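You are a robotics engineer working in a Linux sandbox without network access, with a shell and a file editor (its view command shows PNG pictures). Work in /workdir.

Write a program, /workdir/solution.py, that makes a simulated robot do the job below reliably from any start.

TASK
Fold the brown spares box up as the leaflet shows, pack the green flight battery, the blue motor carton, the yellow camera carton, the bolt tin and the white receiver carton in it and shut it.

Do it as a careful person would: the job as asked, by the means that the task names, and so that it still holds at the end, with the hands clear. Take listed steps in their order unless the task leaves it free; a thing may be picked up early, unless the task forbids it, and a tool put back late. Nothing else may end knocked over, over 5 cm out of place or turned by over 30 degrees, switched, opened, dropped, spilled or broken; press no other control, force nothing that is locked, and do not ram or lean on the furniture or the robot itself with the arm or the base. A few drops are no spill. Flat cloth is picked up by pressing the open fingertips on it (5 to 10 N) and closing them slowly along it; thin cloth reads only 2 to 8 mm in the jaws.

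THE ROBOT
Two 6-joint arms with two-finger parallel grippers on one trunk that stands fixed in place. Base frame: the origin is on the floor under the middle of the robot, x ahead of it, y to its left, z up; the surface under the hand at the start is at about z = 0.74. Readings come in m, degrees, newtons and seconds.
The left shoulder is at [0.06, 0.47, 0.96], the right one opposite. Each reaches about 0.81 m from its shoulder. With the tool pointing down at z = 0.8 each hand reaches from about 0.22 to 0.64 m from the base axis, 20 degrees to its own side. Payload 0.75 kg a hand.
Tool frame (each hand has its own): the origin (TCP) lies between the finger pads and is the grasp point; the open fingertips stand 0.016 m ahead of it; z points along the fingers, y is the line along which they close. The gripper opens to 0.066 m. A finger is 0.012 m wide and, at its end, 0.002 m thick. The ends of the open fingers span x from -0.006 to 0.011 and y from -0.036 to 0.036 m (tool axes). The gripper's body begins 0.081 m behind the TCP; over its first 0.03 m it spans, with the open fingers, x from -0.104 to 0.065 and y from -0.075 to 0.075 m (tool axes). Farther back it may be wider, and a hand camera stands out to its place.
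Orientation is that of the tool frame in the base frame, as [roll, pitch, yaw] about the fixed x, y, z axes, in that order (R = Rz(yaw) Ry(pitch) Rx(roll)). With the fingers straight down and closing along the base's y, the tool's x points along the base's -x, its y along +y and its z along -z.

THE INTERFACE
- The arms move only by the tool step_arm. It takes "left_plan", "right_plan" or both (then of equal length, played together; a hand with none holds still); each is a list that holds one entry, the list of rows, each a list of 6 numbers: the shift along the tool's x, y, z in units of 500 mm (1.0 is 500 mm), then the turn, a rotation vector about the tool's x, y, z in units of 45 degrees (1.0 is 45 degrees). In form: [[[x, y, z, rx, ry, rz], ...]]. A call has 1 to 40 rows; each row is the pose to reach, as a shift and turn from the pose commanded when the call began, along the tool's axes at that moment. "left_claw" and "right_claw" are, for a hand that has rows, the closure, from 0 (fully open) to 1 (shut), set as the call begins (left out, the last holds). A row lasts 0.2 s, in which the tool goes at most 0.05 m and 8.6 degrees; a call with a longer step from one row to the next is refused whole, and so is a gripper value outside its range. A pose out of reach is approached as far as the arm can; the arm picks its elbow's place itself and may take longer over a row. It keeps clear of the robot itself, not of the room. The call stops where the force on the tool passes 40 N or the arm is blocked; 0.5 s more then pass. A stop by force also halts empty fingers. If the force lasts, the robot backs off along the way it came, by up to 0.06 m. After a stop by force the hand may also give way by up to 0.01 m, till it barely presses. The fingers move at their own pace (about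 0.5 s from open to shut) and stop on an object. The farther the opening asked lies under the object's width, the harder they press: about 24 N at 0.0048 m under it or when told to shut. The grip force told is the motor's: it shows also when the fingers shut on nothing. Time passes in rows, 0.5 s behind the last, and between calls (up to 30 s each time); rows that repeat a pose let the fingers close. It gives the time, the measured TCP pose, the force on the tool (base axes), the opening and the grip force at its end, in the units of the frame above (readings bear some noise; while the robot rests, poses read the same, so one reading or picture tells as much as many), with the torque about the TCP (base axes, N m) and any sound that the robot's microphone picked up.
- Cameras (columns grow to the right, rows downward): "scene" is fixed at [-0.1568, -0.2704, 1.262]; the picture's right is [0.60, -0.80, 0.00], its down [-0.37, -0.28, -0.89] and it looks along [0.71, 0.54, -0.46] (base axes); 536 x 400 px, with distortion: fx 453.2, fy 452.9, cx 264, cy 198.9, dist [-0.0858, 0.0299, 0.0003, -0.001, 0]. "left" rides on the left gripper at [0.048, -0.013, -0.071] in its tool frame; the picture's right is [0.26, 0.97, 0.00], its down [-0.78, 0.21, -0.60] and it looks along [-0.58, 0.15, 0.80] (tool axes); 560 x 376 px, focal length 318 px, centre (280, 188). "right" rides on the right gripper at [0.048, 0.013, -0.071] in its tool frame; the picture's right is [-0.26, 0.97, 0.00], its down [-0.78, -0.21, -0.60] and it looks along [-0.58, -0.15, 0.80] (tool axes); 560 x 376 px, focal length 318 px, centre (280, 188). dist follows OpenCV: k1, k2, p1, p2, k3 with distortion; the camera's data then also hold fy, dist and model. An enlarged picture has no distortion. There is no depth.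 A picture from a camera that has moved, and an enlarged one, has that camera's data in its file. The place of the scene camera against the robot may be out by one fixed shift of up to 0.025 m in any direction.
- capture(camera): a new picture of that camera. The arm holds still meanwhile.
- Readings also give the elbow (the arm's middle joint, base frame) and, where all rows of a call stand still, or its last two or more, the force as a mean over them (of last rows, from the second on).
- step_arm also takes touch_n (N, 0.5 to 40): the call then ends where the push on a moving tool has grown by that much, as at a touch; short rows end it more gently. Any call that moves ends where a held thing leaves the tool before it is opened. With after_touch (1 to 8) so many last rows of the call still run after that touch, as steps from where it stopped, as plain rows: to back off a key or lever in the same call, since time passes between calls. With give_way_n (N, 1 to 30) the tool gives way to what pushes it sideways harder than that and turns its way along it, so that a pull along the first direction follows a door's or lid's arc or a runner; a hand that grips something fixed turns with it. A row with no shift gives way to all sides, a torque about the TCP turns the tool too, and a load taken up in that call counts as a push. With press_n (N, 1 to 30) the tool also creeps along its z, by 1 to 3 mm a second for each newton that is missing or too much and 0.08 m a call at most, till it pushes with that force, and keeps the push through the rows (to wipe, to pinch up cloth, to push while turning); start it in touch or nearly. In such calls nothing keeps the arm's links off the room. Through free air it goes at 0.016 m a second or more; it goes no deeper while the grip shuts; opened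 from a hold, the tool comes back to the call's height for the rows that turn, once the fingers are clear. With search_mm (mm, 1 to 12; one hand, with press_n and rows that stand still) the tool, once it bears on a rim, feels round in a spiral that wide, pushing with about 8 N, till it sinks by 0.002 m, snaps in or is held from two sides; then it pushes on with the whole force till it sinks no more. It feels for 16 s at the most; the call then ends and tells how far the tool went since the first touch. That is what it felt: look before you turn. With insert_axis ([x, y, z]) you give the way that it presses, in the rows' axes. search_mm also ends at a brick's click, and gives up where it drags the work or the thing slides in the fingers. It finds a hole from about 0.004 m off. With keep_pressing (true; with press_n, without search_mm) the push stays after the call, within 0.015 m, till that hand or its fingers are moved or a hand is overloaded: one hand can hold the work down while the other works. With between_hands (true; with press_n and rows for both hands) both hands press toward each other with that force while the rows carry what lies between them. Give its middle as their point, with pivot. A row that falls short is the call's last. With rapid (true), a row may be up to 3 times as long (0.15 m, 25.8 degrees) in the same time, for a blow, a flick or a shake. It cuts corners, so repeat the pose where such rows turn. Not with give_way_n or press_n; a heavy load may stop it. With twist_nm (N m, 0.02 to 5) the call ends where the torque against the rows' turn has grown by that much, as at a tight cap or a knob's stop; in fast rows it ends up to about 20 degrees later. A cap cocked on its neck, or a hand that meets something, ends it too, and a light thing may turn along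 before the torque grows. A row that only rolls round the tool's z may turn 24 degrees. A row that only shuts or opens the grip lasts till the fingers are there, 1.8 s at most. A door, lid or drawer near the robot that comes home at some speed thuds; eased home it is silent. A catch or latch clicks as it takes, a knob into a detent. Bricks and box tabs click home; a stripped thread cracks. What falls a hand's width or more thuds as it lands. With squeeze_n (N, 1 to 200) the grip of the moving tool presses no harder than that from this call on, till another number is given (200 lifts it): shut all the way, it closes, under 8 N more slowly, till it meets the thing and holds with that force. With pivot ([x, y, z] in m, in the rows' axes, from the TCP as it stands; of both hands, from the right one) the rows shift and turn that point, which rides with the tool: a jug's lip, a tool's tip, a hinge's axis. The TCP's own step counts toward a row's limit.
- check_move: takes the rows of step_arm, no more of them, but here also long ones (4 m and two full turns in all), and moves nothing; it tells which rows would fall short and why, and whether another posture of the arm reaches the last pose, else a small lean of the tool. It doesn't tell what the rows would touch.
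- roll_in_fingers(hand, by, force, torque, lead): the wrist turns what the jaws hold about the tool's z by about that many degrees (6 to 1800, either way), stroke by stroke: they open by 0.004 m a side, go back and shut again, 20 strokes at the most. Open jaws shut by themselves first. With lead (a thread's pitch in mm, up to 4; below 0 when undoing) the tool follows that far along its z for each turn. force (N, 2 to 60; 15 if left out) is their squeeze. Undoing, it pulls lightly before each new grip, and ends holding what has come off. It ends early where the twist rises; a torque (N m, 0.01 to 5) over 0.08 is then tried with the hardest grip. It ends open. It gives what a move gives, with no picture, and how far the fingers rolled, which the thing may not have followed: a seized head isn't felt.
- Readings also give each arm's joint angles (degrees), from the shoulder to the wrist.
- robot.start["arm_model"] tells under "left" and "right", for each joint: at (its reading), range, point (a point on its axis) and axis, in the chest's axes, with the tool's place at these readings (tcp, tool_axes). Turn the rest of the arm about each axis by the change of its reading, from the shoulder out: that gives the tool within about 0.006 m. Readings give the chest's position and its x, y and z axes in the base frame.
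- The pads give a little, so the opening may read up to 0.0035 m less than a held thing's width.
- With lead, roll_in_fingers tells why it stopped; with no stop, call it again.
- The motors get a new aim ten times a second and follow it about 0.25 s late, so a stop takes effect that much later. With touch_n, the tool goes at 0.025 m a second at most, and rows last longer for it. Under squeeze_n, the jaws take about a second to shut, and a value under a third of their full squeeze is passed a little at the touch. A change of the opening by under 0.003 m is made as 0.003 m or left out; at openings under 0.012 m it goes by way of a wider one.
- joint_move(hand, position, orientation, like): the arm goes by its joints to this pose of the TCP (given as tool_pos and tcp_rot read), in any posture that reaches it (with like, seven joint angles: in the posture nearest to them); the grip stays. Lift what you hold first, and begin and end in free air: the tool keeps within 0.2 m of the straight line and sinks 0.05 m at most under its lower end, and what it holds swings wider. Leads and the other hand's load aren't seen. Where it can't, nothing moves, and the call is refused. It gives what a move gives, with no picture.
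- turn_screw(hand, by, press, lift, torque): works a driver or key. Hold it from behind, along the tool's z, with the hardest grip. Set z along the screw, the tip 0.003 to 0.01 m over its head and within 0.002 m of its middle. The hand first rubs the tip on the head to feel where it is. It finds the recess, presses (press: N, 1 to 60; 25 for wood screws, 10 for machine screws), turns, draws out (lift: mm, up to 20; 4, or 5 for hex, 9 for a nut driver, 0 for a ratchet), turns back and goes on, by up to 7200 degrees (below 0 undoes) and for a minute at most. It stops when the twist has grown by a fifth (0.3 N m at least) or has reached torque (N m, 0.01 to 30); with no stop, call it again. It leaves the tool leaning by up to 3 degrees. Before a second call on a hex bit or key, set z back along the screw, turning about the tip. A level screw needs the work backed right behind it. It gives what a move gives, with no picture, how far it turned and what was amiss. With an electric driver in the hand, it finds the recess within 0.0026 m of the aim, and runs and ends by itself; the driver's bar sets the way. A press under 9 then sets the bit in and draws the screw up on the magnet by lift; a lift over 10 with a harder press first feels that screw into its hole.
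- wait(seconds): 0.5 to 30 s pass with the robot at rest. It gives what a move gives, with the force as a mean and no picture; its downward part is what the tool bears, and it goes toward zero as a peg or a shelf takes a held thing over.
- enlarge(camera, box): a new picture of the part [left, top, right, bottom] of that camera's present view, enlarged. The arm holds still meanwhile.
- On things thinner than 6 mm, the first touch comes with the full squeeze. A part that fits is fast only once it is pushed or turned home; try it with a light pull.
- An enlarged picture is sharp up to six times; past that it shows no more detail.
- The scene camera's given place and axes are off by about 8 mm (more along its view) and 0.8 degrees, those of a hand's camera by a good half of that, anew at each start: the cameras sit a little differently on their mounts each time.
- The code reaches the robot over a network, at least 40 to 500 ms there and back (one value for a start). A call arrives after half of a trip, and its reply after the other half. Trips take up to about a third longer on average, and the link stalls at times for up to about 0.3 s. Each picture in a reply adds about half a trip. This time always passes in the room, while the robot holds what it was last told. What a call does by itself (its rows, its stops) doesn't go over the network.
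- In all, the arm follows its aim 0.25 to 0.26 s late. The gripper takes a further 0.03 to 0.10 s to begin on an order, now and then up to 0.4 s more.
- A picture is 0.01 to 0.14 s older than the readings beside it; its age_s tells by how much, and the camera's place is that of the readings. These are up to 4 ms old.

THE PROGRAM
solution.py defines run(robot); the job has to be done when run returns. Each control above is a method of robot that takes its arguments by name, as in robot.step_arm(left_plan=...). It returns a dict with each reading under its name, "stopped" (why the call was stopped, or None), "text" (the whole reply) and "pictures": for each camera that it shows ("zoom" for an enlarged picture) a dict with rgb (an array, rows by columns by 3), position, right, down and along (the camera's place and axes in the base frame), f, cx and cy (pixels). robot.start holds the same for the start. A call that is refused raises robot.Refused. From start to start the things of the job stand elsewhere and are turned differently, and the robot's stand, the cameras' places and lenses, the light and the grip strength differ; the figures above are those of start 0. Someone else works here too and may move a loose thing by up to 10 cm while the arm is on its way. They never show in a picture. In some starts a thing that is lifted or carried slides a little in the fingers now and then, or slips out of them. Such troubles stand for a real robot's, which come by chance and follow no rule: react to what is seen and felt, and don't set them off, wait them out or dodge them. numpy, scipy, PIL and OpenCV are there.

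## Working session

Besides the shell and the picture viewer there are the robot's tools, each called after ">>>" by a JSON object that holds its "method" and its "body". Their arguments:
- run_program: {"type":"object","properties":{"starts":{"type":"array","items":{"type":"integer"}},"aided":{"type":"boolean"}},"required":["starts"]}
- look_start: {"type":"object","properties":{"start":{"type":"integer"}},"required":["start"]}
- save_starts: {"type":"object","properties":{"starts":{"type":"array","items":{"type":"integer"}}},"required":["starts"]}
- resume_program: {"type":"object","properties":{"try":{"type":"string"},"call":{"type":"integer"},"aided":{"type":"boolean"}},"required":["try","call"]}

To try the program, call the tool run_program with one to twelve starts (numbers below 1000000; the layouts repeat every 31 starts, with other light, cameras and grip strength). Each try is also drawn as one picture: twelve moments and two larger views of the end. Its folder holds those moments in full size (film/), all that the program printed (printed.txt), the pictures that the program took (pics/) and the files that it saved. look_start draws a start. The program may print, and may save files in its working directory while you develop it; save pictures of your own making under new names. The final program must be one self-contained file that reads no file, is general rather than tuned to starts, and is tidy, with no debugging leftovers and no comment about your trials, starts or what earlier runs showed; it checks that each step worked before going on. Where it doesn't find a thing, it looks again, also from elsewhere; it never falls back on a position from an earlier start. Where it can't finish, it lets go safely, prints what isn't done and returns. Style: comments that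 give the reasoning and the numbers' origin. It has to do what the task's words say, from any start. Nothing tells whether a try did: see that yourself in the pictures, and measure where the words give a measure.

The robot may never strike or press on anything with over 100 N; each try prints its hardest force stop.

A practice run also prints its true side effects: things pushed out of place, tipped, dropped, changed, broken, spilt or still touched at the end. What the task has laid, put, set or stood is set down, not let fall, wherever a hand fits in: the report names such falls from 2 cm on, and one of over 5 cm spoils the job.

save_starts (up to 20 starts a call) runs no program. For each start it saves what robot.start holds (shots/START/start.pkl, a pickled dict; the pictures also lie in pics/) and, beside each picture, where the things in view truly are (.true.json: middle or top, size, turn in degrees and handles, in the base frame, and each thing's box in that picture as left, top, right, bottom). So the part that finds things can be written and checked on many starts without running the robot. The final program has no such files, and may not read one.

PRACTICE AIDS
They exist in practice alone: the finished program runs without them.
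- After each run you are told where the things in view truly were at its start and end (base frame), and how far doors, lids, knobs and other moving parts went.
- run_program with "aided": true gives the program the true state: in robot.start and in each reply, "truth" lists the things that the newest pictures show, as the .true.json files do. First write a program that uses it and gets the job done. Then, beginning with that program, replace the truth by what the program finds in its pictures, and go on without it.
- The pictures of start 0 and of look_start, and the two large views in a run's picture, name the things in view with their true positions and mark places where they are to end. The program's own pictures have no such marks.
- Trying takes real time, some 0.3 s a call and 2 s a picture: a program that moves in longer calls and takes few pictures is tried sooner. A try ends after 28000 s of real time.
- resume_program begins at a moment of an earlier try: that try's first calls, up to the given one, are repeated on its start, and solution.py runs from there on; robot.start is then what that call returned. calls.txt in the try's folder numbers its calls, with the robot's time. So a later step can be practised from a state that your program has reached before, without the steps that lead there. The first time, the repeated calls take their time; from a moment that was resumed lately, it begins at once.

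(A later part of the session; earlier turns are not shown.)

```bash
cd /workdir && cat src/box.py && cat src/fold.py
```

```text
from see import *
# ---------------------------------------------------------------- the box

def mirrored(half):
    return list(half) + [(-x, y) for x, y in half[::-1]]


def panel_table():
    """name: (parent, a point of the crease, the way the flat panel leaves it, outline), in mm on
    the flat blank, from a rectified picture of it. The origin is the middle of the floor, on the
    table; y runs toward the lid."""
    table = {
        "floor": (None, (0, 0), (0, 1), mirrored([(96.5, -91.5), (96.5, 91.5)])),
        "front wall": ("floor", (0, -91.5), (0, -1), mirrored([(98.3, -142.6), (98.3, -91.5)])),
        "wall top": ("front wall", (0, -142.6), (0, -1), mirrored([(94.3, -148.9), (94.3, -142.6)])),
        "inner wall": ("wall top", (0, -148.9), (0, -1),
                       mirrored([(36, -200), (38, -203), (69, -203), (71, -200), (90.8, -200), (94, -148.9)])),
        "back wall": ("floor", (0, 91.5), (0, 1), mirrored([(96.5, 91.5), (96.5, 142.5)])),
        "lid": ("back wall", (0, 142.5), (0, 1), mirrored([(92.7, 142.5), (92.7, 315.5)])),
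        "lid flap": ("lid", (0, 315.5), (0, 1), mirrored([(87, 315.5), (76, 359.6)])),
    }
    ear = [(100.3, 88), (146, 88), (146, 128), (136.5, 148), (100.3, 148)]
    wing = [(92, 149.6), (101, 151.3), (109.5, 157), (118, 167.5), (127, 182), (135, 197.5), (135, 293), (92, 309.6)]
    for name, s in (("right", 1), ("left", -1)):
        def placed(outline, t=1):
            return [(s * x, t * y) for x, y in outline][::s * t]
        table[name + " side"] = ("floor", (s * 96.5, 0), (s, 0), placed([(96.5, -89.2), (148, -89.2), (148, 89.2), (96.5, 89.2)]))
        table[name + " front ear"] = (name + " side", (s * 123, -88), (0, -1), placed(ear, -1))
        table[name + " back ear"] = (name + " side", (s * 123, 88), (0, 1), placed(ear))
        table[name + " lid wing"] = ("lid", (s * 92, 245), (s, 0), placed(wing))
    return table


class Panel:
    def __init__(self, parent, point, outward, outline):
        self.parent, self.outline = parent, np.array(outline) * MM
        x = np.r_[outward, 0.0]
        # The crease's frame: x leaves it along the flat panel, z is up. Card bends at its middle.
        self.crease = pose(np.c_[x, np.cross(Z, x), Z], np.r_[np.array(point) * MM, CARD / 2])
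        self.uncrease = inv(self.crease)
        self.rim, self.along = rim_points(self.outline)
        skin = np.vstack([np.pad(self.outline, ((0, 0), (0, 1))), self.rim[::4]])
        self.skin = np.vstack([skin, skin + Z * CARD])

    def folded(self, angle):
        return self.crease @ pose(spin(1, -np.radians(angle))) @ self.uncrease


PANELS = {name: Panel(*row) for name, row in panel_table().items()}


class Box:
    """Where the box is and how far each crease is bent."""

    def __init__(self, place, angles=None):
        self.place = place
        self.angle = dict.fromkeys(PANELS, 0.0) | (angles or {})
        self.frames = {"floor": place}

    def bent(self, angles):
        return Box(self.place, self.angle | angles)

    def frame(self, name):
        """Takes points of the flat blank to where they are on this panel."""
        if name not in self.frames:
            self.frames[name] = self.frame(PANELS[name].parent) @ PANELS[name].folded(self.angle[name])
        return self.frames[name]

    def crease(self, name):
        return self.frame(PANELS[name].parent) @ PANELS[name].crease

    def slabs(self):
        """For each panel, points all round it."""
        return [apply(self.frame(name), panel.skin) for name, panel in PANELS.items()]
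from survey import *
# ---------------------------------------------------------------- creasing

INNER, MIDDLE, OUTER = -1, 0, 1


class Stance:
    """A hand that works across a crease: the jaws close at right angles to it.

    Places are in mm from the crease: x outward, z up. 'roll' tips the hand's top inward, about
    the crease. Free choices, made for the arm's sake: which finger is the outer one ('flip'),
    a lean about the line along which the jaws close, and the place along the crease."""

    def __init__(self, arm, frame, flip=1, lean=0, along=0):
        self.arm, self.frame, self.flip, self.lean, self.along = arm, frame, flip, lean, along

    def tip(self, which, width):
        """The lowest point of that fingertip; its edge is 10 mm wide."""
        return finger(which * self.flip, width * MM) + X * 5 * MM * np.clip(-self.lean / 5, -1, 1)

    def at(self, which, x, z, roll, width):
        R = self.frame[:3, :3] @ spin(1, -np.radians(roll))
        R = tool(np.zeros(3), np.zeros(3), -R[:, 2], self.flip * R[:, 0])[:3, :3] @ spin(1, np.radians(self.lean))
        return pose(R, apply(self.frame, np.array([x, self.along, z]) * MM) - R @ self.tip(which, width))

    def where(self, which):
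        """x and z of a fingertip, as the readings have it."""
        return apply(inv(self.frame) @ self.arm.now, self.tip(which, self.arm.width / MM))[::2] / MM

    def go(self, rig, key, step=0.012, **options):
        for _ in range(2):
            try:
                return rig.move(self.arm, self.at(*key), step=step, about=self.tip(key[0], key[4]), **options)
            except Slipped:  # card that slides on a finger ends the call early
                continue

    def lag(self, key):
        """How far (mm) the fingertip has stayed above its aim."""
        return self.where(key[0])[1] - key[2]


def stance(bench, name, keys, places=(0,), most_lean=30):
    """The left hand's best stance at this crease for these poses, and how good it is."""
    options = [Stance(bench.rig.left, bench.box.crease(name), flip, lean, along) for flip in (1, -1)
               for lean in range(-most_lean, most_lean + 1, 10) for along in places]
    return bench.best(bench.rig.left, [(abs(s.lean) / 2 + abs(s.along) / 8, [s.at(*key) for key in keys], s) for s in options],
                      f"work at the {name}")


def polar(r, angle, out=0.0):
    """The point r mm up a panel that stands at this angle, 'out' mm off its outer side."""
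    a = np.radians(angle)
    return r * np.cos(a) + out * np.sin(a), r * np.sin(a) - out * np.cos(a)


def sprung(angle):
    """Where a crease comes to rest after it was bent this far (measured on this card)."""
    return 0.6 * (angle - 13)


PRESS = 17  # N on the fingertip that holds the blank down


def bear(rig, st, which, x, z, roll, width, force=PRESS):
    """Set one fingertip down at x, z and press with it. Returns where the readings have it."""
    arm, tip = st.arm, st.tip(which, width)
    arm.press, arm.drag = 0, np.zeros(3)
    path = rig.trace(arm, [st.at(which, x, z + 4, roll, width), st.at(which, x, z, roll, width)], 0.005, tip)
    rig.play({arm: path}, loaded=True, rest=0)
    arm.press, arm.press_at = force, tip
    rig.play({arm: [arm.aim]}, loaded=True, rest=0)
    return st.where(which)


class Rocker:
    """A hand whose inner fingertip pins the blank beside a crease while the hand rolls about that
    tip and the jaws move. Both jaws move alike, so the hand has to go along with them."""

    def __init__(self, bench, st, back, wide, height):
        self.rig, self.st, self.arm, self.roll = bench.rig, st, st.arm, 0.0
        rig = self.rig
        bench.travel(st.arm, st.at(INNER, -back, height + 40, 0, wide), OPEN)
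        rig.move(st.arm, st.at(INNER, -back, height + 18, 0, wide), st.at(INNER, -back, height + 8, 0, wide),
                 step=0.015, width=wide * MM, squeeze_n=200)
        x, z = -back - 0.7 * (st.where(INNER)[0] + back), 0.0
        if height < 3:
            # The outer tip has to graze the table, which may end before the panel does. So both
            # tips feel the card, and the hand rolls till the outer one is the card's 3 mm lower.
            outer = bear(rig, st, OUTER, x + 0.6 * wide, 0, -4, wide, 8)[1]
            st.arm.press = 0
            st.go(rig, (OUTER, x + 0.6 * wide, 8, 0, wide), loaded=True, rest=0)
            st.go(rig, (INNER, x, 8, 0, wide), loaded=True, rest=0)
            z = bear(rig, st, INNER, x, 0, 2, wide, 8)[1]
            self.roll = np.degrees((outer - 2.9 - z) / wide)
        self.x, self.z = bear(rig, st, INNER, x, z, self.roll, wide)

    @property
    def width(self):
        return self.arm.width / MM

    def to(self, roll, width, shut=0.0, squeeze=7, pace=3.5, press=PRESS):
        """Roll while the jaws go to 'width'; they are told to shut by 'shut' mm more. Under 8 N
        they close 2.8 mm in a row, and they open faster than the arm can follow."""
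        st, arm = self.st, self.arm
        for _ in range(2):
            n = int(max(abs(roll - self.roll) / pace, (self.width - width) / 2.8)) + 1
            path = [arm.aim]
            for k in range(1, n + 1):
                w = width if width > self.width else self.width + (width - self.width) * k / n
                path.append(arm.solve(st.at(INNER, self.x, self.z, self.roll + (roll - self.roll) * k / n, w), path[-1]))
                if path[-1] is None:
                    raise Trouble(f"the {arm.side} hand cannot roll there")
            arm.press, arm.press_at = press, st.tip(INNER, width)
            # While the jaws squeeze, a pull inward moves their load from the pinning finger to the outer one.
            arm.drag = -st.frame[:3, 0] * (0.33 if shut else 0)
            try:
                self.rig.play({arm: path[1:]}, {arm: (width - shut) * MM}, loaded=True, rest=0, squeeze_n=squeeze)
                self.roll = roll
                break
            except Slipped:  # the panel's edge has begun to slide on the finger, as it has to
                x, z = st.where(OUTER) - st.where(INNER)
                self.roll = np.degrees(np.arctan2(z, x))

    def leave(self):
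        """Ease off and open in steps: a rolled hand that opens at once rams its lower fingertip into
        the table. The blank stays pinned until the panel has sprung back."""
        self.to(self.roll, min(self.width + 3, 66), squeeze=200, press=7)
        for _ in range(6):
            width = min(self.width + 8 / np.sin(np.radians(max(self.roll, 20))), 66)
            self.to(self.roll, width, squeeze=200, press=7)
            if width > 58:
                break
        self.arm.press = 0
        back = self.arm.goal @ pose(p=-Z * 0.025)
        self.rig.move(self.arm, back, shifted(back, Z * 0.04), step=0.015, rest=0)


def carried(length, back, up, roll):
    """The opening at this roll if the panel's edge sticks to the outer finger 'up' mm above the tip."""
    a = np.radians(roll)
    along, across = back * np.cos(a), back * np.sin(a) + up
    return along + np.sqrt(max(length ** 2 - across ** 2, 0))


def peel(bench, st, length, back):
    """Raise a flat panel: the outer fingertip grips its 3 mm cut edge and carries it round."""
    hand = Rocker(bench, st, back, min(back + length + 7, 66), 0)
    level = hand.roll
    hand.to(level, back + length, 8, 11)
    hand.to(level + 4, hand.width, 8, 11, pace=1)
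    hand.to(20, hand.width - 1, 7, 11)
    hand.to(42, hand.width - 3.5, 5, 9)
    hand.leave()
    return 48


def bend(bench, st, length, angle, limit):
    """Take a low panel on: it is carried by its edge, since that slides on the finger only when
    50 degrees steeper than the hand's roll. If it gets steep enough so, the closing jaws push it
    round the crease. Returns the angle that it aimed at."""
    edge, height = polar(length, angle, 1.5)
    back = 61.5 - edge
    hand = Rocker(bench, st, back, 66, height)
    hand.to(0, back + edge - 2, 6)
    short = back + edge - hand.width
    for roll in (22, 44):
        hand.to(roll, max(carried(length, back, height - 3, roll) - short, hand.width - 10), 2)
    most = 44 + np.degrees(np.arcsin(min((0.7 * back + height - 3) / length, 1)))
    if most > 86:
        most = min(limit, 128)
        width = back * np.sin(np.radians(most - 5)) / np.sin(np.radians(most - 49))
        while hand.width > width + 2:
            before, step = hand.width, min(12, hand.width - width)
            hand.to(44, before - step)
            if hand.width > before - 0.4 * step:
                break
    hand.leave()
    return most


def take_panel(rig, T, squeeze=200):
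    """The left hand goes the last bit to a panel and shuts on it."""
    rig.move(rig.left, T, step=0.015, rest=0)
    rig.grip(rig.left, 0, rows=4, squeeze_n=squeeze)
    if not 1 * MM < rig.left.width < 14 * MM:
        raise Trouble("the card is not between the jaws")


def fold_over(bench, name, length, most):
    """Take a standing panel by its faces and turn it about its crease. The hand can follow it to
    135 degrees; from there the upper fingertip presses it on."""
    rig, arm, angle = bench.rig, bench.rig.left, bench.box.angle[name]
    start, rest = max(angle, 78), sprung(most) + 3
    askew = np.radians(start - angle)

    def held(a, r=length - 11):
        return MIDDLE, *polar(r, a), a - 90, 3

    def pushed(a):
        return OUTER, *polar(length - 11, a, 1.5), 45, 12

    st = stance(bench, name, [held(start, length + 35), held(start), held(110), held(135)], (0, 25, -25))[0]
    bench.travel(arm, st.at(*held(start, length + 35)), (24 + 2 * length * np.sin(askew)) * MM)
    take_panel(rig, st.at(*held(start, length * np.cos(askew) - 11)))
    rig.move(arm, *[st.at(*held(a)) for a in np.linspace(start, min(most, 135), 7)], step=0.014)
    if most > 137:
        # At 137 degrees the roots of a side's ears meet the floor; each degree more takes 2 N.
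        for a, force in ((137, 2), (144, 11), (148, 17), (152, 22), (155, 26)) if "side" in name else ((137, 0), (most, 1)):
            arm.press, arm.press_at, arm.drag = force, st.tip(OUTER, 12), -st.frame[:3, 0] * 0.3
            st.go(rig, pushed(a), 0.005, width=12 * MM, loaded=True)
            if np.linalg.norm(arm.force) > 28:  # the robot stops at 40 N
                break
        arm.press = 0
        st.go(rig, pushed(135), 0.005, loaded=True, rest=0)
        st.go(rig, held(135), 0.005, width=0, loaded=True)
    rig.move(arm, *[st.at(*held(a)) for a in np.linspace(min(most, 135), rest, 5)], step=0.014)
    rig.grip(arm, 24 * MM, rows=1)
    st.go(rig, held(rest, length + 35), 0.02, rest=0)
    return most


# For each kind of panel: its length and the pin's place behind the crease for the first lift (mm), the
# angle at which it has to rest at the least, and how far it is bent for that. The sides must stand
# upright, or their ears prop the inner wall; so must the wings, or they land on the sides. The flap
# is left short: its spring holds the lid shut.
CREASING = {"side": (51.5, 8, 77, 150), "wing": (43, 8, 82, 157), "flap": (44, 8, 60, 121), "top": (57.3, 3.5, 30, 85)}
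ROCKING = [(INNER, -10, 0, 0, 66), (INNER, -10, 0, 44, 50), (INNER, -30, 0, 0, 66), (INNER, -30, 0, 44, 25), (INNER, -20, 80, 0, 66)]


def crease(bench, name):
    """Card springs back by almost half, and the jaws span little more than a panel, so the panel
    is taken up in three or four goes, with a look after each."""
    length, back, least, most = CREASING[name.split()[-1]]
    point = apply(PANELS[name].crease, -X * 0.03) / MM

    def stands():
        return bench.track(point, {name: (0, 93)})[name] >= least

    def go():
        nonlocal most
        angle = bench.box.angle[name]
        if angle > 52:
            reached = fold_over(bench, name, length, most)
            most += 5
        else:
            st = stance(bench, name, ROCKING, (0, 25, -25))[0]
            reached = peel(bench, st, length, back) if angle < 8 else bend(bench, st, length, angle, most)
        bench.box = bench.box.bent({name: sprung(reached)})

    bench.track(point)
    bench.until(stands, go, f"fold the {name} up", 10)


# ---------------------------------------------------------------- moving the box

def berth(bench, y, extra, name):
    """A way to the best place for the box; none if it is well where it is. Near x = 0.42, with the
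    lid to the right, the left arm reaches every crease. 'extra' are points (mm) where the fingers will
    need room. Where the table is crowded, the crease that comes next, 'name', goes first: the hand
    has to pin it on the table and within 0.52 m of the shoulder, also when rolled inward."""
    box, ground = bench.box, bench.ground
    skin = np.vstack(Box(np.eye(4), box.angle).slabs())[::2]
    needed = np.vstack([skin, np.pad(extra, ((0, 0), (0, 1))) * MM])
    now = np.r_[box.place[:2, 3], np.degrees(heading_of(box.place)) % 360]

    def place(p):
        return on_table(p[0], p[1], np.radians(p[2]), box.place[2, 3])

    def crowding(p, points):
        points = apply(place(p), points)
        return max(0.012 - min(ground.at(ground.to_things, points).min(), points[:, 0].min() - 0.13), 0) / MM

    def cost(p):
        work = apply(place(p) @ PANELS[name].crease, np.outer([-0.008, -0.12], X))[:, :2]
        far = np.linalg.norm(work - bench.rig.left.chain.shoulder[:2], axis=1).max() - 0.52
        misses = np.r_[(p - [0.42, y, 178]) / [0.015, 0.07, 7], max(far, 0) / 0.02, max(ground.EDGE + 0.005 - work[0, 0], 0) / 0.005]
        return np.sum(misses ** 2) + crowding(p, needed) / 3

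    goal = min((np.array([x, v, a]) for x in np.arange(0.39, 0.48, 0.01) for v in np.arange(0.1, 0.47, 0.01)
                for a in range(158, 191, 4)), key=cost)
    if cost(now) < cost(goal) + 0.8:
        return []
    t = np.linspace(0, 1, 17)[:, None]
    ways = [(np.hypot(dx, dy) * 50 + abs(goal[2] + turn - now[2]) / 30, now + t * (goal + [0, 0, turn] - now) + np.sin(np.pi * t) * [dx, dy, 0])
            for dx in np.arange(-0.12, 0.1, 0.03) for dy in np.arange(-0.09, 0.1, 0.03) for turn in (-360, 0, 360)]
    return [place(p) for p in min(ways, key=lambda way: way[0] + sum(crowding(p, skin) for p in way[1]) / 4)[1]]


def wall_grips(bench, name):
    """Grips from above on a standing wall: (cost, pose in the box's axes)."""
    frame = inv(bench.box.place) @ bench.box.crease(name)
    return [(abs(lean) / 4, Stance(bench.rig.left, frame, flip, lean).at(MIDDLE, -3.2 if name == "front wall" else 1, 16, 0, 30))
            for flip in (1, -1) for lean in range(-40, 41, 10)]


def carry_by_wall(bench, poses):
    """Take the wall at the first pose, go through the others and let go."""
    rig, arm = bench.rig, bench.rig.left
    bench.travel(arm, shifted(poses[0], Z * 0.06), 36 * MM)
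    take_panel(rig, poses[0])
    rig.move(arm, *poses[1:], step=0.014)
    rig.grip(arm, 30 * MM, rows=2)
    rig.move(arm, shifted(poses[-1], Z * 0.06), step=0.02, rest=0)


def slide(bench, wall, *needs):
    """Slide the box to its berth by a standing wall, with a new grip where the wrist runs out."""
    def go():
        way = berth(bench, *needs)
        for end in (17, 12, 8, 4):
            options = [(cost, [shifted(way[0] @ G, Z * 0.06)] + [B @ G for B in way[:end]], G) for cost, G in wall_grips(bench, wall)]
            if max(ease(bench.rig.left, poses) for _, poses, _ in options) > 0:
                break
        G = bench.best(bench.rig.left, options, f"take the {wall}", 30 * MM)[0]
        carry_by_wall(bench, [B @ G for B in way[:end]])
        bench.box = Box(way[end - 1], bench.box.angle)

    def there():
        bench.track((0, 30, 0), {wall: (60, 93)} if "side" in wall else None)
        return not berth(bench, *needs)

    if berth(bench, *needs):
        bench.until(there, go, "slide the box within reach", 5)


def pin(bench):
    """The right hand holds the lid down with both open fingertips, so that the blank cannot slide."""
    rig, arm = bench.rig, bench.rig.right
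    if arm.pinning:
        return
    bench.make_room(arm, apply(bench.box.place, Y * 0.29))
    options = []
    for x, y in ((0, 335), (0, 295), (0, 255), (40, 335), (-40, 335)):
        point = apply(bench.box.place, np.array([x, y, 2]) * MM)
        out = unit((point - arm.chain.shoulder) * [1, 1, 0])
        for lean in range(0, 51, 10):
            for flip in (1, -1):
                T = tool(TIP + X * 5 * MM * flip * (lean > 0), point, rot(np.cross(out, Z), lean) @ -Z, flip * np.cross(Z, out))
                options.append((lean / 5 + (335 - y + abs(x)) / 20, [shifted(T, Z * 0.06), T], T))
    T = bench.best(arm, options, "hold the lid down")[0]
    bench.travel(arm, shifted(T, Z * 0.06), OPEN)
    rig.move(arm, shifted(T, Z * 0.01), step=0.02, rest=0)
    rig.move(arm, T, step=0.005, rest=0)
    arm.press, arm.press_at, arm.drag, arm.pinning = 14, TIP, np.zeros(3), True
    rig.play({arm: [arm.aim]}, loaded=True)


def unpin(bench):
    arm = bench.rig.right
    if arm.pinning:
        arm.press, arm.pinning = 0, False
        bench.rig.move(arm, shifted(arm.goal, Z * 0.01), shifted(arm.goal, Z * 0.06), step=0.015, loaded=True)
    bench.travel(arm, PARK)


# ---------------------------------------------------------------- ears and walls

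def holding(box, name, point, toward, flip, lean):
    """The tool pose that pinches this point of a panel (mm on the flat blank), with the fingers
    pointing 'toward' along the panel and leaning in its plane."""
    along = spin(2, np.radians(lean)) @ np.r_[toward, 0.0]
    return box.frame(name) @ tool(TIP, np.r_[np.array(point) * MM, CARD / 2], along, flip * Z)


def fold_ear(bench, name):
    """Turn an ear so far that it rests square. While the sides are loose a push only bends them, so
    the jaws take a front ear. A back ear is pushed with shut fingers, which get it nearer to the side:
    it runs 18 degrees ahead of them. Left short of square, it would jam the back wall."""
    rig, arm, side = bench.rig, bench.rig.left, PANELS[name].parent
    sx, sy = np.sign(PANELS[name].crease[:2, 3])
    ahead, most = (0, 160) if "front" in name else (18, 171)

    def look():
        # Seen from the box's middle, an ear that is not in stands out against the table.
        return bench.track((sx * 80, sy * 80, 0), {side: (70, 93), name: (-18, 90)}, (-0.35 * sx, 0, 0))[name] > 55

    def go():
        pin(bench)
        look()
        box = bench.box
        start, wall, rest = box.angle[name] - 1.8 * ahead, (box.angle[side] + 88) / 2, sprung(most) - 1.8 * ahead

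        def poses(flip, lean):
            def at(ear, height=130):
                return holding(box.bent({name: ear, side: wall}), name, (sx * height, sy * 128), (-sx, 0), flip, lean)
            return ([at(start, 180)] + [at(a) for a in np.linspace(start, most - ahead, 12)]
                    + [at(a) for a in np.linspace(most - ahead, rest, 6)] + [at(rest, 180)])

        above, held, *turn, away = bench.best(arm, [(abs(a) / 3, poses(f, a), poses(f, a)) for f in (1, -1) for a in range(-30, 31, 10)],
                                              f"turn the {name}", 30 * MM)[0]
        bench.travel(arm, above, 0 if ahead else 30 * MM)
        if ahead:
            rig.move(arm, held, *turn, away, step=0.016)
        else:
            take_panel(rig, held, 10)
            rig.move(arm, *turn, step=0.016)
            rig.grip(arm, 24 * MM, rows=1, squeeze_n=200)
            rig.move(arm, away, step=0.02, rest=0)
        bench.box = box.bent({name: sprung(most)})

    bench.until(look, go, f"turn the {name} in")


def raise_front(bench):
    """Crease the front wall and its top with the inner wall as a handle; a push would only lift the blank.
    The top has two creases 6 mm apart, and the tabs reach their slots only if the outer one has been
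    bent square. A push along the front wall puts more of the load on that one."""
    rig, arm, box = bench.rig, bench.rig.left, bench.box
    front, top = max(box.angle["front wall"], 0), box.angle["wall top"]
    start = max(top, min(top + 22, 65 - front))

    def poses(flip, lean):
        def at(front, top, reach=160):
            return holding(box.bent({"front wall": front, "wall top": top}), "inner wall", (0, -reach), (0, 1), flip, lean)
        return ([at(front, start, 235), at(front, start, 184)],
                [shifted(at(a, max(top, front + start - a), 184), -Z * 2 * MM) for a in np.linspace(front, 68, 6)] + [at(30, top, 184)],
                [at(30, top + 3)],
                [at(a, b) for a, b, _ in dip],
                [at(4, 105), at(10, 76), at(40, 70), at(66, 62), at(92, 56), at(68, 66), at(44, 76)],
                [at(44, 76, 225)])

    dip = (44, 50, 18), (45, 78, 18), (44, 102, 16), (24, 120, 13), (5, 135, 11)  # front wall, top, newtons
    options = [(abs(a) / 4, poses(f, a)) for f in (1, -1) for a in range(-30, 31, 10)]
    (above, held), lift, deeper, turn, carry, away = bench.best(arm, [(cost, sum(way, []), way) for cost, way in options],
                                                                "take the inner wall", 30 * MM)[0]
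    bench.travel(arm, above, 58 * MM)
    take_panel(rig, held)
    rig.move(arm, *lift, step=0.014)
    rig.grip(arm, 44 * MM, rows=2)
    take_panel(rig, *deeper)
    for T, (a, _, force) in zip(turn, dip):
        arm.press, arm.press_at, arm.drag = force * np.sin(np.radians(a)), TIP, box.place[:3, 1] / np.tan(np.radians(a))
        rig.move(arm, T, step=0.014, loaded=True)
    arm.press = 0
    rig.move(arm, *carry, step=0.014, loaded=True)
    rig.grip(arm, 36 * MM, rows=1)
    rig.move(arm, *away, step=0.02, rest=0)
    bench.box = box.bent({"front wall": 42, "wall top": 76})


LOCKED = {"front wall": 89.5, "wall top": 85, "inner wall": 95, "left side": 89, "right side": 89,
          "left front ear": 90, "right front ear": 90}


def roll_over(bench):
    """The open jaws push the front wall upright and sink over it like a fork, with the inner fingertip
    on the inner wall's arc. For the last 20 degrees the tabs scrape along the floor, which takes the
    jaws' whole force at the wall's very edge. True if the tabs were heard to click into their slots."""
    rig = bench.rig
    fork = [(OUTER, *key) for key in ((-1, 36, -38, 48), (0.5, 33.5, -33, 47), (0.5, 31.5, -28, 46), (1, 29.5, -25, 45.5), (1, 28, -22, 45),
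                                      (1.5, 25, -16, 42), (1.5, 22, -10, 39), (1.5, 18, -4, 35), (1.5, 12, 0, 30), (1.5, 4, 3, 27))]
    start = (OUTER, 95, 36, -38, 48)
    st = stance(bench, "front wall", [start] + fork[::3], most_lean=10)[0]
    bench.travel(st.arm, shifted(st.at(*start), Z * 0.04), 48 * MM)
    st.go(rig, start, 0.015, rest=0, squeeze_n=200)
    for key in fork:
        st.go(rig, key, 0.008 if key is fork[0] else 0.004, width=key[4] * MM, loaded=True)
        for roll in (-5, 0) * 4:  # rocking lets the ears slide back to the front wall
            if st.lag(key) < 4:
                break
            st.go(rig, (*key[:3], key[3] + roll, key[4]), 0.004, loaded=True)
    rig.text = ""
    for _ in range(4):
        for roll in (0, -6, 4):
            st.go(rig, (OUTER, 1.5, 3.5, roll, max(st.arm.width / MM - 8, 9)), 0.004, width=0, loaded=True)
        if st.arm.width < 10 * MM:
            st.go(rig, (OUTER, 3, 3.5, 0, 13), 0.004, width=13 * MM, loaded=True, rest=3)
        if "click" in rig.text:
            break
    rig.grip(st.arm, 30 * MM if "click" in rig.text else OPEN, rows=2)
    st.go(rig, (MIDDLE, -3, 90, 0, 30), 0.015)
    bench.box = bench.box.bent(LOCKED)
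    return "click" in rig.text
```

```bash
cd /workdir && cut -c1-220 runs/066_start6/log.txt | tail -40; tail -32 runs/066_start6/solution.py; cat exp/dev.py
```

```text
[691 1099s]    t0 [-69.5 118.8  -2.   64.7] w=65.9 err=[ 0.9  0.5 -0.1] tip=[ -0.6 -55.1 119.1]: FW=90 IW=94 LLW=87 LS=89 L=59 LF=69 RFE=90 RLW=87 WT=85 box 426,433,1 -177.0
[692 1100s]    t1 [-68.1 114.7  -8.9  59.5] w=59.3 err=[ 0.7  1.3 -0.2] tip=[ -0.5 -54.4 111.4]: FW=90 IW=94 LLW=87 LS=89 L=62 LF=80 RFE=90 RLW=87 WT=85 box 426,433,1 -177.0
[693 1102s]    t2 [-65.9 111.  -16.1  53. ] w=51.1 err=[ 0.1  2.3 -0.4] tip=[ -0.7 -54.1 104.8]: FW=90 IW=94 LLW=87 LS=89 L=65 LF=92 RFE=90 RLW=87 WT=85 box 425,432,1 -177.0
[694 1104s]    t3 [-63.8 107.2 -23.1  46.2] w=44.9 err=[ 0.4  1.8 -0.3] tip=[ -1.1 -53.   99.3]: FW=90 IW=94 LLW=87 LS=89 L=70 LF=99 RFE=90 RLW=87 WT=85 box 425,431,1 -177.0
[695 1105s]    t4 [-61.9 100.6 -28.2  41.9] w=42.1 err=[1.1 2.7 0.5] tip=[ -1.3 -55.3  92.7]: FW=90 IW=94 LLW=87 LS=89 L=74 LF=99 RFE=90 RLW=87 WT=85 box 426,428,1 -177.0
[697 1106s]    t5 [-58.8  91.7 -30.2  42.4] w=42.5 err=[ 0.4  1.7 -0.1] tip=[ -0.5 -59.   82.4]: FW=90 IW=94 LLW=87 LS=89 L=77 LF=97 RFE=90 RLW=87 WT=85 box 426,427,1 -177.0
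[698 1107s]    t6 [-56.8  84.9 -31.   43.3] w=42.5 err=[0.4 1.3 0.2] tip=[ -0.5 -60.9  75.4]: FW=90 IW=94 LLW=87 LS=89 L=80 LF=95 RFE=90 RLW=87 WT=85 box 426,427,1 -177.0
[699 1108s]    t7 [-55.2  78.  -31.8  44.2] w=42.1 err=[-0.9  0.6 -1.9] tip=[  0.1 -63.4  66.1]: FW=90 IW=94 LLW=88 LS=89 L=83 LF=92 RFE=90 RLW=88 WT=85 box 425,425,1 -177.0
[701 1113s]    open w=65.9 err=[1.9 0.5 0. ] tip=[ -2.3 -69.2  81.3]: FW=89 IW=93 LLW=88 LS=89 L=83 LF=92 RFE=90 RLW=88 WT=86 box 425,433,1 -177.0
[702 1114s]    p83 w=65.9 err=[ 1.  -0.4  0.2] tip=[ -1.4 -72.5  72.1]: FW=89 IW=93 LLW=88 LS=89 L=85 LF=92 RFE=90 RLW=88 WT=86 box 425,433,1 -177.0
[703 1116s]    p86 w=65.9 err=[-0.   0.1 -0.5] tip=[ -0.2 -73.7  64.6]: FW=89 IW=93 LLW=88 LS=89 L=88 LF=91 RFE=90 RLW=88 WT=86 box 425,433,1 -177.0
[704 1117s]    p89 w=65.9 err=[ 0.2 -0.1  0.1] tip=[ -0.4 -73.9  58.2]: FW=89 IW=93 LLW=88 LS=89 L=91 LF=89 RFE=90 RLW=88 WT=86 box 425,433,1 -177.0
[705 1118s]    p90.5 w=65.9 err=[ 0.3  0.1 -0. ] tip=[ -0.6 -74.2  54.5]: FW=89 IW=93 LLW=88 LS=89 L=92 LF=88 RFE=90 RLW=88 WT=86 box 425,433,1 -177.0
[708 1121s] closed: FW=89 IW=93 LLW=88 LS=89 L=92 LF=88 RFE=90 RLW=88 WT=86 box 425,433,1 -177.0
[711 1132s] closed: FW=89 IW=93 LLW=88 LS=89 L=92 LF=88 RFE=90 RLW=88 WT=86 box 425,433,1 -177.0
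    st,e=best_stance(arms or [rig.left],crease_true(rig,name),KEYS,leans=leans); say('==',name,st.flip,st.lean,round(e)); L=st.arm
    rig.swing(L,L.solve(st.at(-1,-10,90,0,66)),width=OPEN); rig.look(L); fails=0
    for i in range(CUR.get('ops',5)):
        st.frame=crease_true(rig,name); a=ang(rig,name)
        if a>goal: break
        try:
            if a<5: peel(rig,st,length)
            else: bend(rig,st,length,a,most if a>62 else min(most,136))
        except Stopped:
            note(rig,st,'stopped'); rig.grip(L,OPEN,rows=1,squeeze_n=200); rig.move(L,shifted(L.now,Z*.03))
        rig.look(L); trail(rig,name); fails+=ang(rig,name)<a+5
        if fails>1: raise SystemExit
    rig.move(L,st.at(-1,-10,90,0,66))
def item_true(name):
    t=KNOWN[name]; return Block(CUR['corr']@on_table(*t['centre'][:2],np.radians(t['yaw']),t['foot_top_z'][0]),np.array(GOODS[name][0])*MM)
def irep(rig,name):
    t=KNOWN[name]; p=apply(inv(CUR['corr']),[0,0,0]); b=box_true(rig).place; q=apply(inv(b),item_true(name).place[:3,3])*1000
    say(f"[{rig.robot.n} {rig.robot.t:.0f}s] {name}: {t['centre']} yaw {t['yaw']} tilt {t.get('tilt')} in box {q}")


def run(robot):
    rig,x=restore(robot,'/workdir/runs/065_start6/ck_sw.pkl'); CUR['corr']=x['corr']; rig.scene=x['scene']; L,R=rig.arms
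    box=Box(CUR['corr']@on_table(.426,.433,np.radians(-177),.74)); fr=box.crease('front wall'); st=Stance(L,fr,1,0); tuck=tuck_keys(box,st); P=box.place[:3,3]+[0,0,.06]
    for i,k in enumerate(tuck):
        rig.move(L,st.at(*k),step=.004,rest=0,width=k[4]*MM,squeeze_n=7,about=st.tip(-1,k[4])); note(rig,L,f't{i} {np.array(k[1:])}')
        if i in (4,7): snap(rig,'t',P,70)
    k=(-1,*k[1:3],3,66); rig.move(L,st.at(*k),step=.004,rest=0,width=OPEN,squeeze_n=200); note(rig,L,'open')
    for a in (83,86,89,90.5):
        rig.move(L,st.at(-1,*on_lid(box,st,90,a,-40),3,66),step=.004,rest=1); note(rig,L,f'p{a}')
    snap(rig,'p',P,70)
    rig.move(L,shifted(L.goal,Z*.02),shifted(L.goal,Z*.17),step=.02); report(rig,'closed',pic=True); snap(rig,'end',P,70)
    rig.call('wait',seconds=10); report(rig,'closed',pic=True)
from shut import *
import os, pickle, sys, time, traceback
np.set_printoptions(precision=1,suppress=True,linewidth=200)
LOG=open('log.txt','w'); DET=open('detail.txt','w')
_print=print
def say(*a): _print(*a,file=LOG,flush=True); det(*a)
def det(*a): _print(*a,file=DET,flush=True)
KNOWN={}; CUR={}
class Spy:
    def __init__(s,robot,n=0): s.r=robot; s.n=n; s.start=robot.start; s.Refused=robot.Refused; s.t=0; s.note(robot.start); CUR['spy']=s
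    def note(s,r):
        s.last=r; s.t=r.get('time',s.t)
        if r.get('truth'): s.truth={t['name'].replace('brown spares box','').strip():t for t in r['truth']}; KNOWN.update(s.truth)
    def __getattr__(s,name):
        def f(**k):
            s.n+=1; r=getattr(s.r,name)(**k); s.note(r)
            if r.get('stopped'): (det if 'left the tool' in r['stopped'] else say)('   STOP',s.n,r['stopped'][:90])
            for l in r['text'].split('\n'):
                if any(w in l for w in ('sound','click','thud','heard','short','slid')): say('   TXT',s.n,l[:160])
            if name=='step_arm' and 'bench' in CUR and 'corr' in CUR and CUR['bench'].box is not None: step_note(s,r,k)
            return r
        return f
def angles(T=None): return ' '.join(f"{short(n)}={t['now']:.0f}" for n,t in sorted((T or CUR['spy'].truth).items()) if 'now' in t and abs(t['now'])>1.5)
def step_note(s,r,k):
    b=CUR['bench']; side='left' if 'left_plan' in k else 'right'; a=getattr(b.rig,side); a.read(r); B=CUR['corr']@true_place(); t=KNOWN['']
    T=inv(B)@a.now
    if T[2,3]<CUR.get("high",.12): det(f"    {s.n} {s.t:.0f}s {side[0]} {sys._getframe(4).f_code.co_name}<{sys._getframe(5).f_code.co_name} tips {apply(T,finger(1,a.width))*1000} {apply(T,finger(-1,a.width))*1000} w={a.width*1000:.1f} g={r[side+'_grip_force']:.0f} F={(B[:3,:3].T@a.force).round()} | {angles()} @{t['centre'][0]*1000:.0f},{t['centre'][1]*1000:.0f},{t['centre'][2]*1000-740:.0f},{t['yaw']:.0f}")
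def checkpoint(name,bench):
    spy=bench.rig.robot; bench.rig.robot=None
    import __main__
    for c in (Bench,Rig,Arm,Chain,Ground,Box,Block): c.__module__='__main__'; setattr(__main__,c.__name__,c)
    pickle.dump(dict(n=spy.n,bench=bench,known=KNOWN,corr=CUR.get('corr')),open(f'ck_{name}.pkl','wb')); bench.rig.robot=spy; say(f'CK {name} {spy.n} {spy.t:.0f}s')
def restore(robot,path):
    import __main__
    for c in (Bench,Rig,Arm,Chain,Ground,Box,Block): setattr(__main__,c.__name__,c)
    d=pickle.load(open(path,'rb')); KNOWN.update(d['known']); CUR['corr']=d['corr']; CUR['bench']=b=d['bench']; b.box=Box(b.box.place,b.box.angle); b.rig.robot=Spy(robot,d['n']); b.rig.robot.truth=KNOWN; return b
def true_place(): b=KNOWN['']; return on_table(*b['centre'][:2],np.radians(b['yaw']),0.74)
def snap(rig,name,P,w=70):
    c=CUR.get('scene') or rig.look(); CUR['scene']=c; u=pixels(c,apply(inv(camera_pose(c)),P)); H,W=400,536
    x=int(np.clip(u[0]-w,0,W-2*w)); y=int(np.clip(u[1]-w*.75,0,H-1.5*w))
    z=rig.call('enlarge',camera='scene',box=[x,y,x+2*w,y+int(1.5*w)])['pictures']['zoom']
    cv2.imwrite(f's_{rig.robot.n:03d}_{name}.png',z['rgb'][:,:,::-1])
def short(n): return ''.join(w[0] for w in n.split()).upper()
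def save_map(bench,name='map.png'):
    g=bench.ground; im=np.zeros(g.SHAPE+(3,),np.uint8); im[...,1]=np.clip(g.to_things*2500,0,200)*(g.to_things>0)+50*(g.to_things>0); im[...,2]=200*(g.to_tall<0); im[...,0]=255*g.board
    for s in bench.box.slabs():
        c=np.int32((s[:,1::-1]-g.LOW[::-1])/g.CELL); cv2.polylines(im,[cv2.convexHull(c)],True,(255,255,255))
    cv2.imwrite(name,im[::-1,::-1])
def wrap(owner,name,after):
    f=owner[name] if isinstance(owner,dict) else getattr(owner,name)
    def g(*a,**k):
        r=f(*a,**k); after(r,*a,**k); return r
    owner.__setitem__(name,g) if isinstance(owner,dict) else setattr(owner,name,g)
def _refit(r,box,shots,loose):
    share,b=r; s=CUR['spy']; D=inv(CUR['corr']@true_place())@b.place
    f=f'rf_{s.n:04d}.pkl'
    if not os.path.exists(f): pickle.dump(dict(shots=[dict(cam={k:shot[k] for k in ('f','cx','cy')},png=cv2.imencode('.png',shot['rgb'][:,:,::-1])[1].tobytes(),pose=shot['pose'],open=np.packbits(shot['open'])) for shot in shots],place=box.place,angle=box.angle,loose=loose,true=CUR['corr']@true_place(),ang={n:t['now'] for n,t in KNOWN.items() if 'now' in t}),open(f,'wb'))
    CUR.setdefault('shares',[]).append(share)
def _track(r,bench,point=None,loose=None,*a,**k):
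    b=bench.box; s=CUR['spy']; D=inv(CUR['corr']@true_place())@b.place; share=CUR.pop('shares'); loose=loose or {}
    say(f"  {s.n} {s.t:.0f}s fit {max(share[-6:]):.2f}{'*%d'%len(share) if len(share)>1 else ''} e {D[0,3]*1000:.0f},{D[1,3]*1000:.0f},{np.degrees(heading_of(D)):.1f} @{b.place[0,3]*1000:.0f},{b.place[1,3]*1000:.0f},{np.degrees(heading_of(b.place))%360:.0f}",*[f"{short(n)} {b.angle[n]:.0f}/{KNOWN.get(n,{}).get('now',-99):.0f}"+('' if n in s.truth else '?') for n in loose])
def _spot(r,shot,name,*a):
    share,b=r; t=KNOWN.get(name); s=CUR['spy']; e=''
    if b is not None and t and 'corr' in CUR: e=f"e {(b.place[:3,3]-apply(CUR['corr'],[*t['centre'][:2],t['foot_top_z'][0]]))*1000} {(np.degrees(heading_of(b.place))-t['yaw']+45)%90-45:.0f} @{np.multiply(t['centre'],1000).round()}"
    (say if sys._getframe(2).f_code.co_name!='seek' else det)(f"  {s.n} {s.t:.0f}s spot {name.split()[0]} {share:.2f} {e}")
def _calibrate(r,*a): CUR['corr']=r[0]@inv(true_place()); say('cal',list(r[1].values()),round(r[2],2),(r[0]-true_place())[:3,3]*1000)
def hook():
    G=globals(); wrap(G,'refit',_refit); wrap(G,'spot',_spot); wrap(Bench,'track',_track); wrap(G,'calibrate',_calibrate)
    wrap(Bench,'best',lambda r,b,arm,o,what,*a: (say if r[1]<3 else det)('  best',what,round(r[1]),*((r[0].flip,r[0].lean,r[0].along) if isinstance(r[0],Stance) else ())))
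    G['print']=lambda *a,**k: _print(*a,**k) if k else say('  PRINT',*[str(x)[:110] for x in a])
    def _carry(r,bench,name):
        t=KNOWN[name]; p=apply(inv(true_place()),t['centre'])*1000; say(f"  {CUR['spy'].n} {CUR['spy'].t:.0f}s carried {name.split()[1]} {r} in box {p.round()} yaw {(t['yaw']-KNOWN['']['yaw']+45)%90-45:.0f}")
    wrap(G,'carry',_carry)
    wrap(G,'match',lambda r,shot,name,size,foot,around,*a: sys._getframe(2).f_code.co_name=='pick_up' and say(f"   hover {r[0]:.2f} {(r[1][:2,3]-around[:2])*1000}"))
    wrap(Bench,'withdraw',lambda r,b,arm: say('  WITHDRAW',arm.side,repr(sys.exc_info()[1])))
def stepwise(rig):
    """every pose of a move in a call of its own"""
    f=Rig.move
    def g(self,arm,*poses,**k):
        for i,T in enumerate(poses): f(self,arm,T,**(k if i==len(poses)-1 else k|{'rest':0}))
    Rig.move=g; CUR['high']=.4
def begin(robot):
    hook(); CUR['bench']=b=Bench(Rig(Spy(robot))); return b
def guarded(f):
    def run(robot):
        try: f(robot)
        except Exception: say('FAILED',traceback.format_exc()[-700:])
    return run
def resume(robot,*paths):
    """the checkpoint among these whose arms stand where the robot's do"""
    import __main__,glob
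    for c in (Bench,Rig,Arm,Chain,Ground,Box,Block): setattr(__main__,c.__name__,c)
    def far(p):
        d=pickle.load(open(p,'rb')); return sum(np.linalg.norm(a.reading[:3,3]-robot.start[a.side+'_tool_pos']) for a in d['bench'].rig.arms)
    p=min((f for q in paths for f in glob.glob('/workdir/runs/'+q)),key=far); say('resume',p[14:],round(far(p)*1000,1)); b=restore(robot,p); hook(); return b
```

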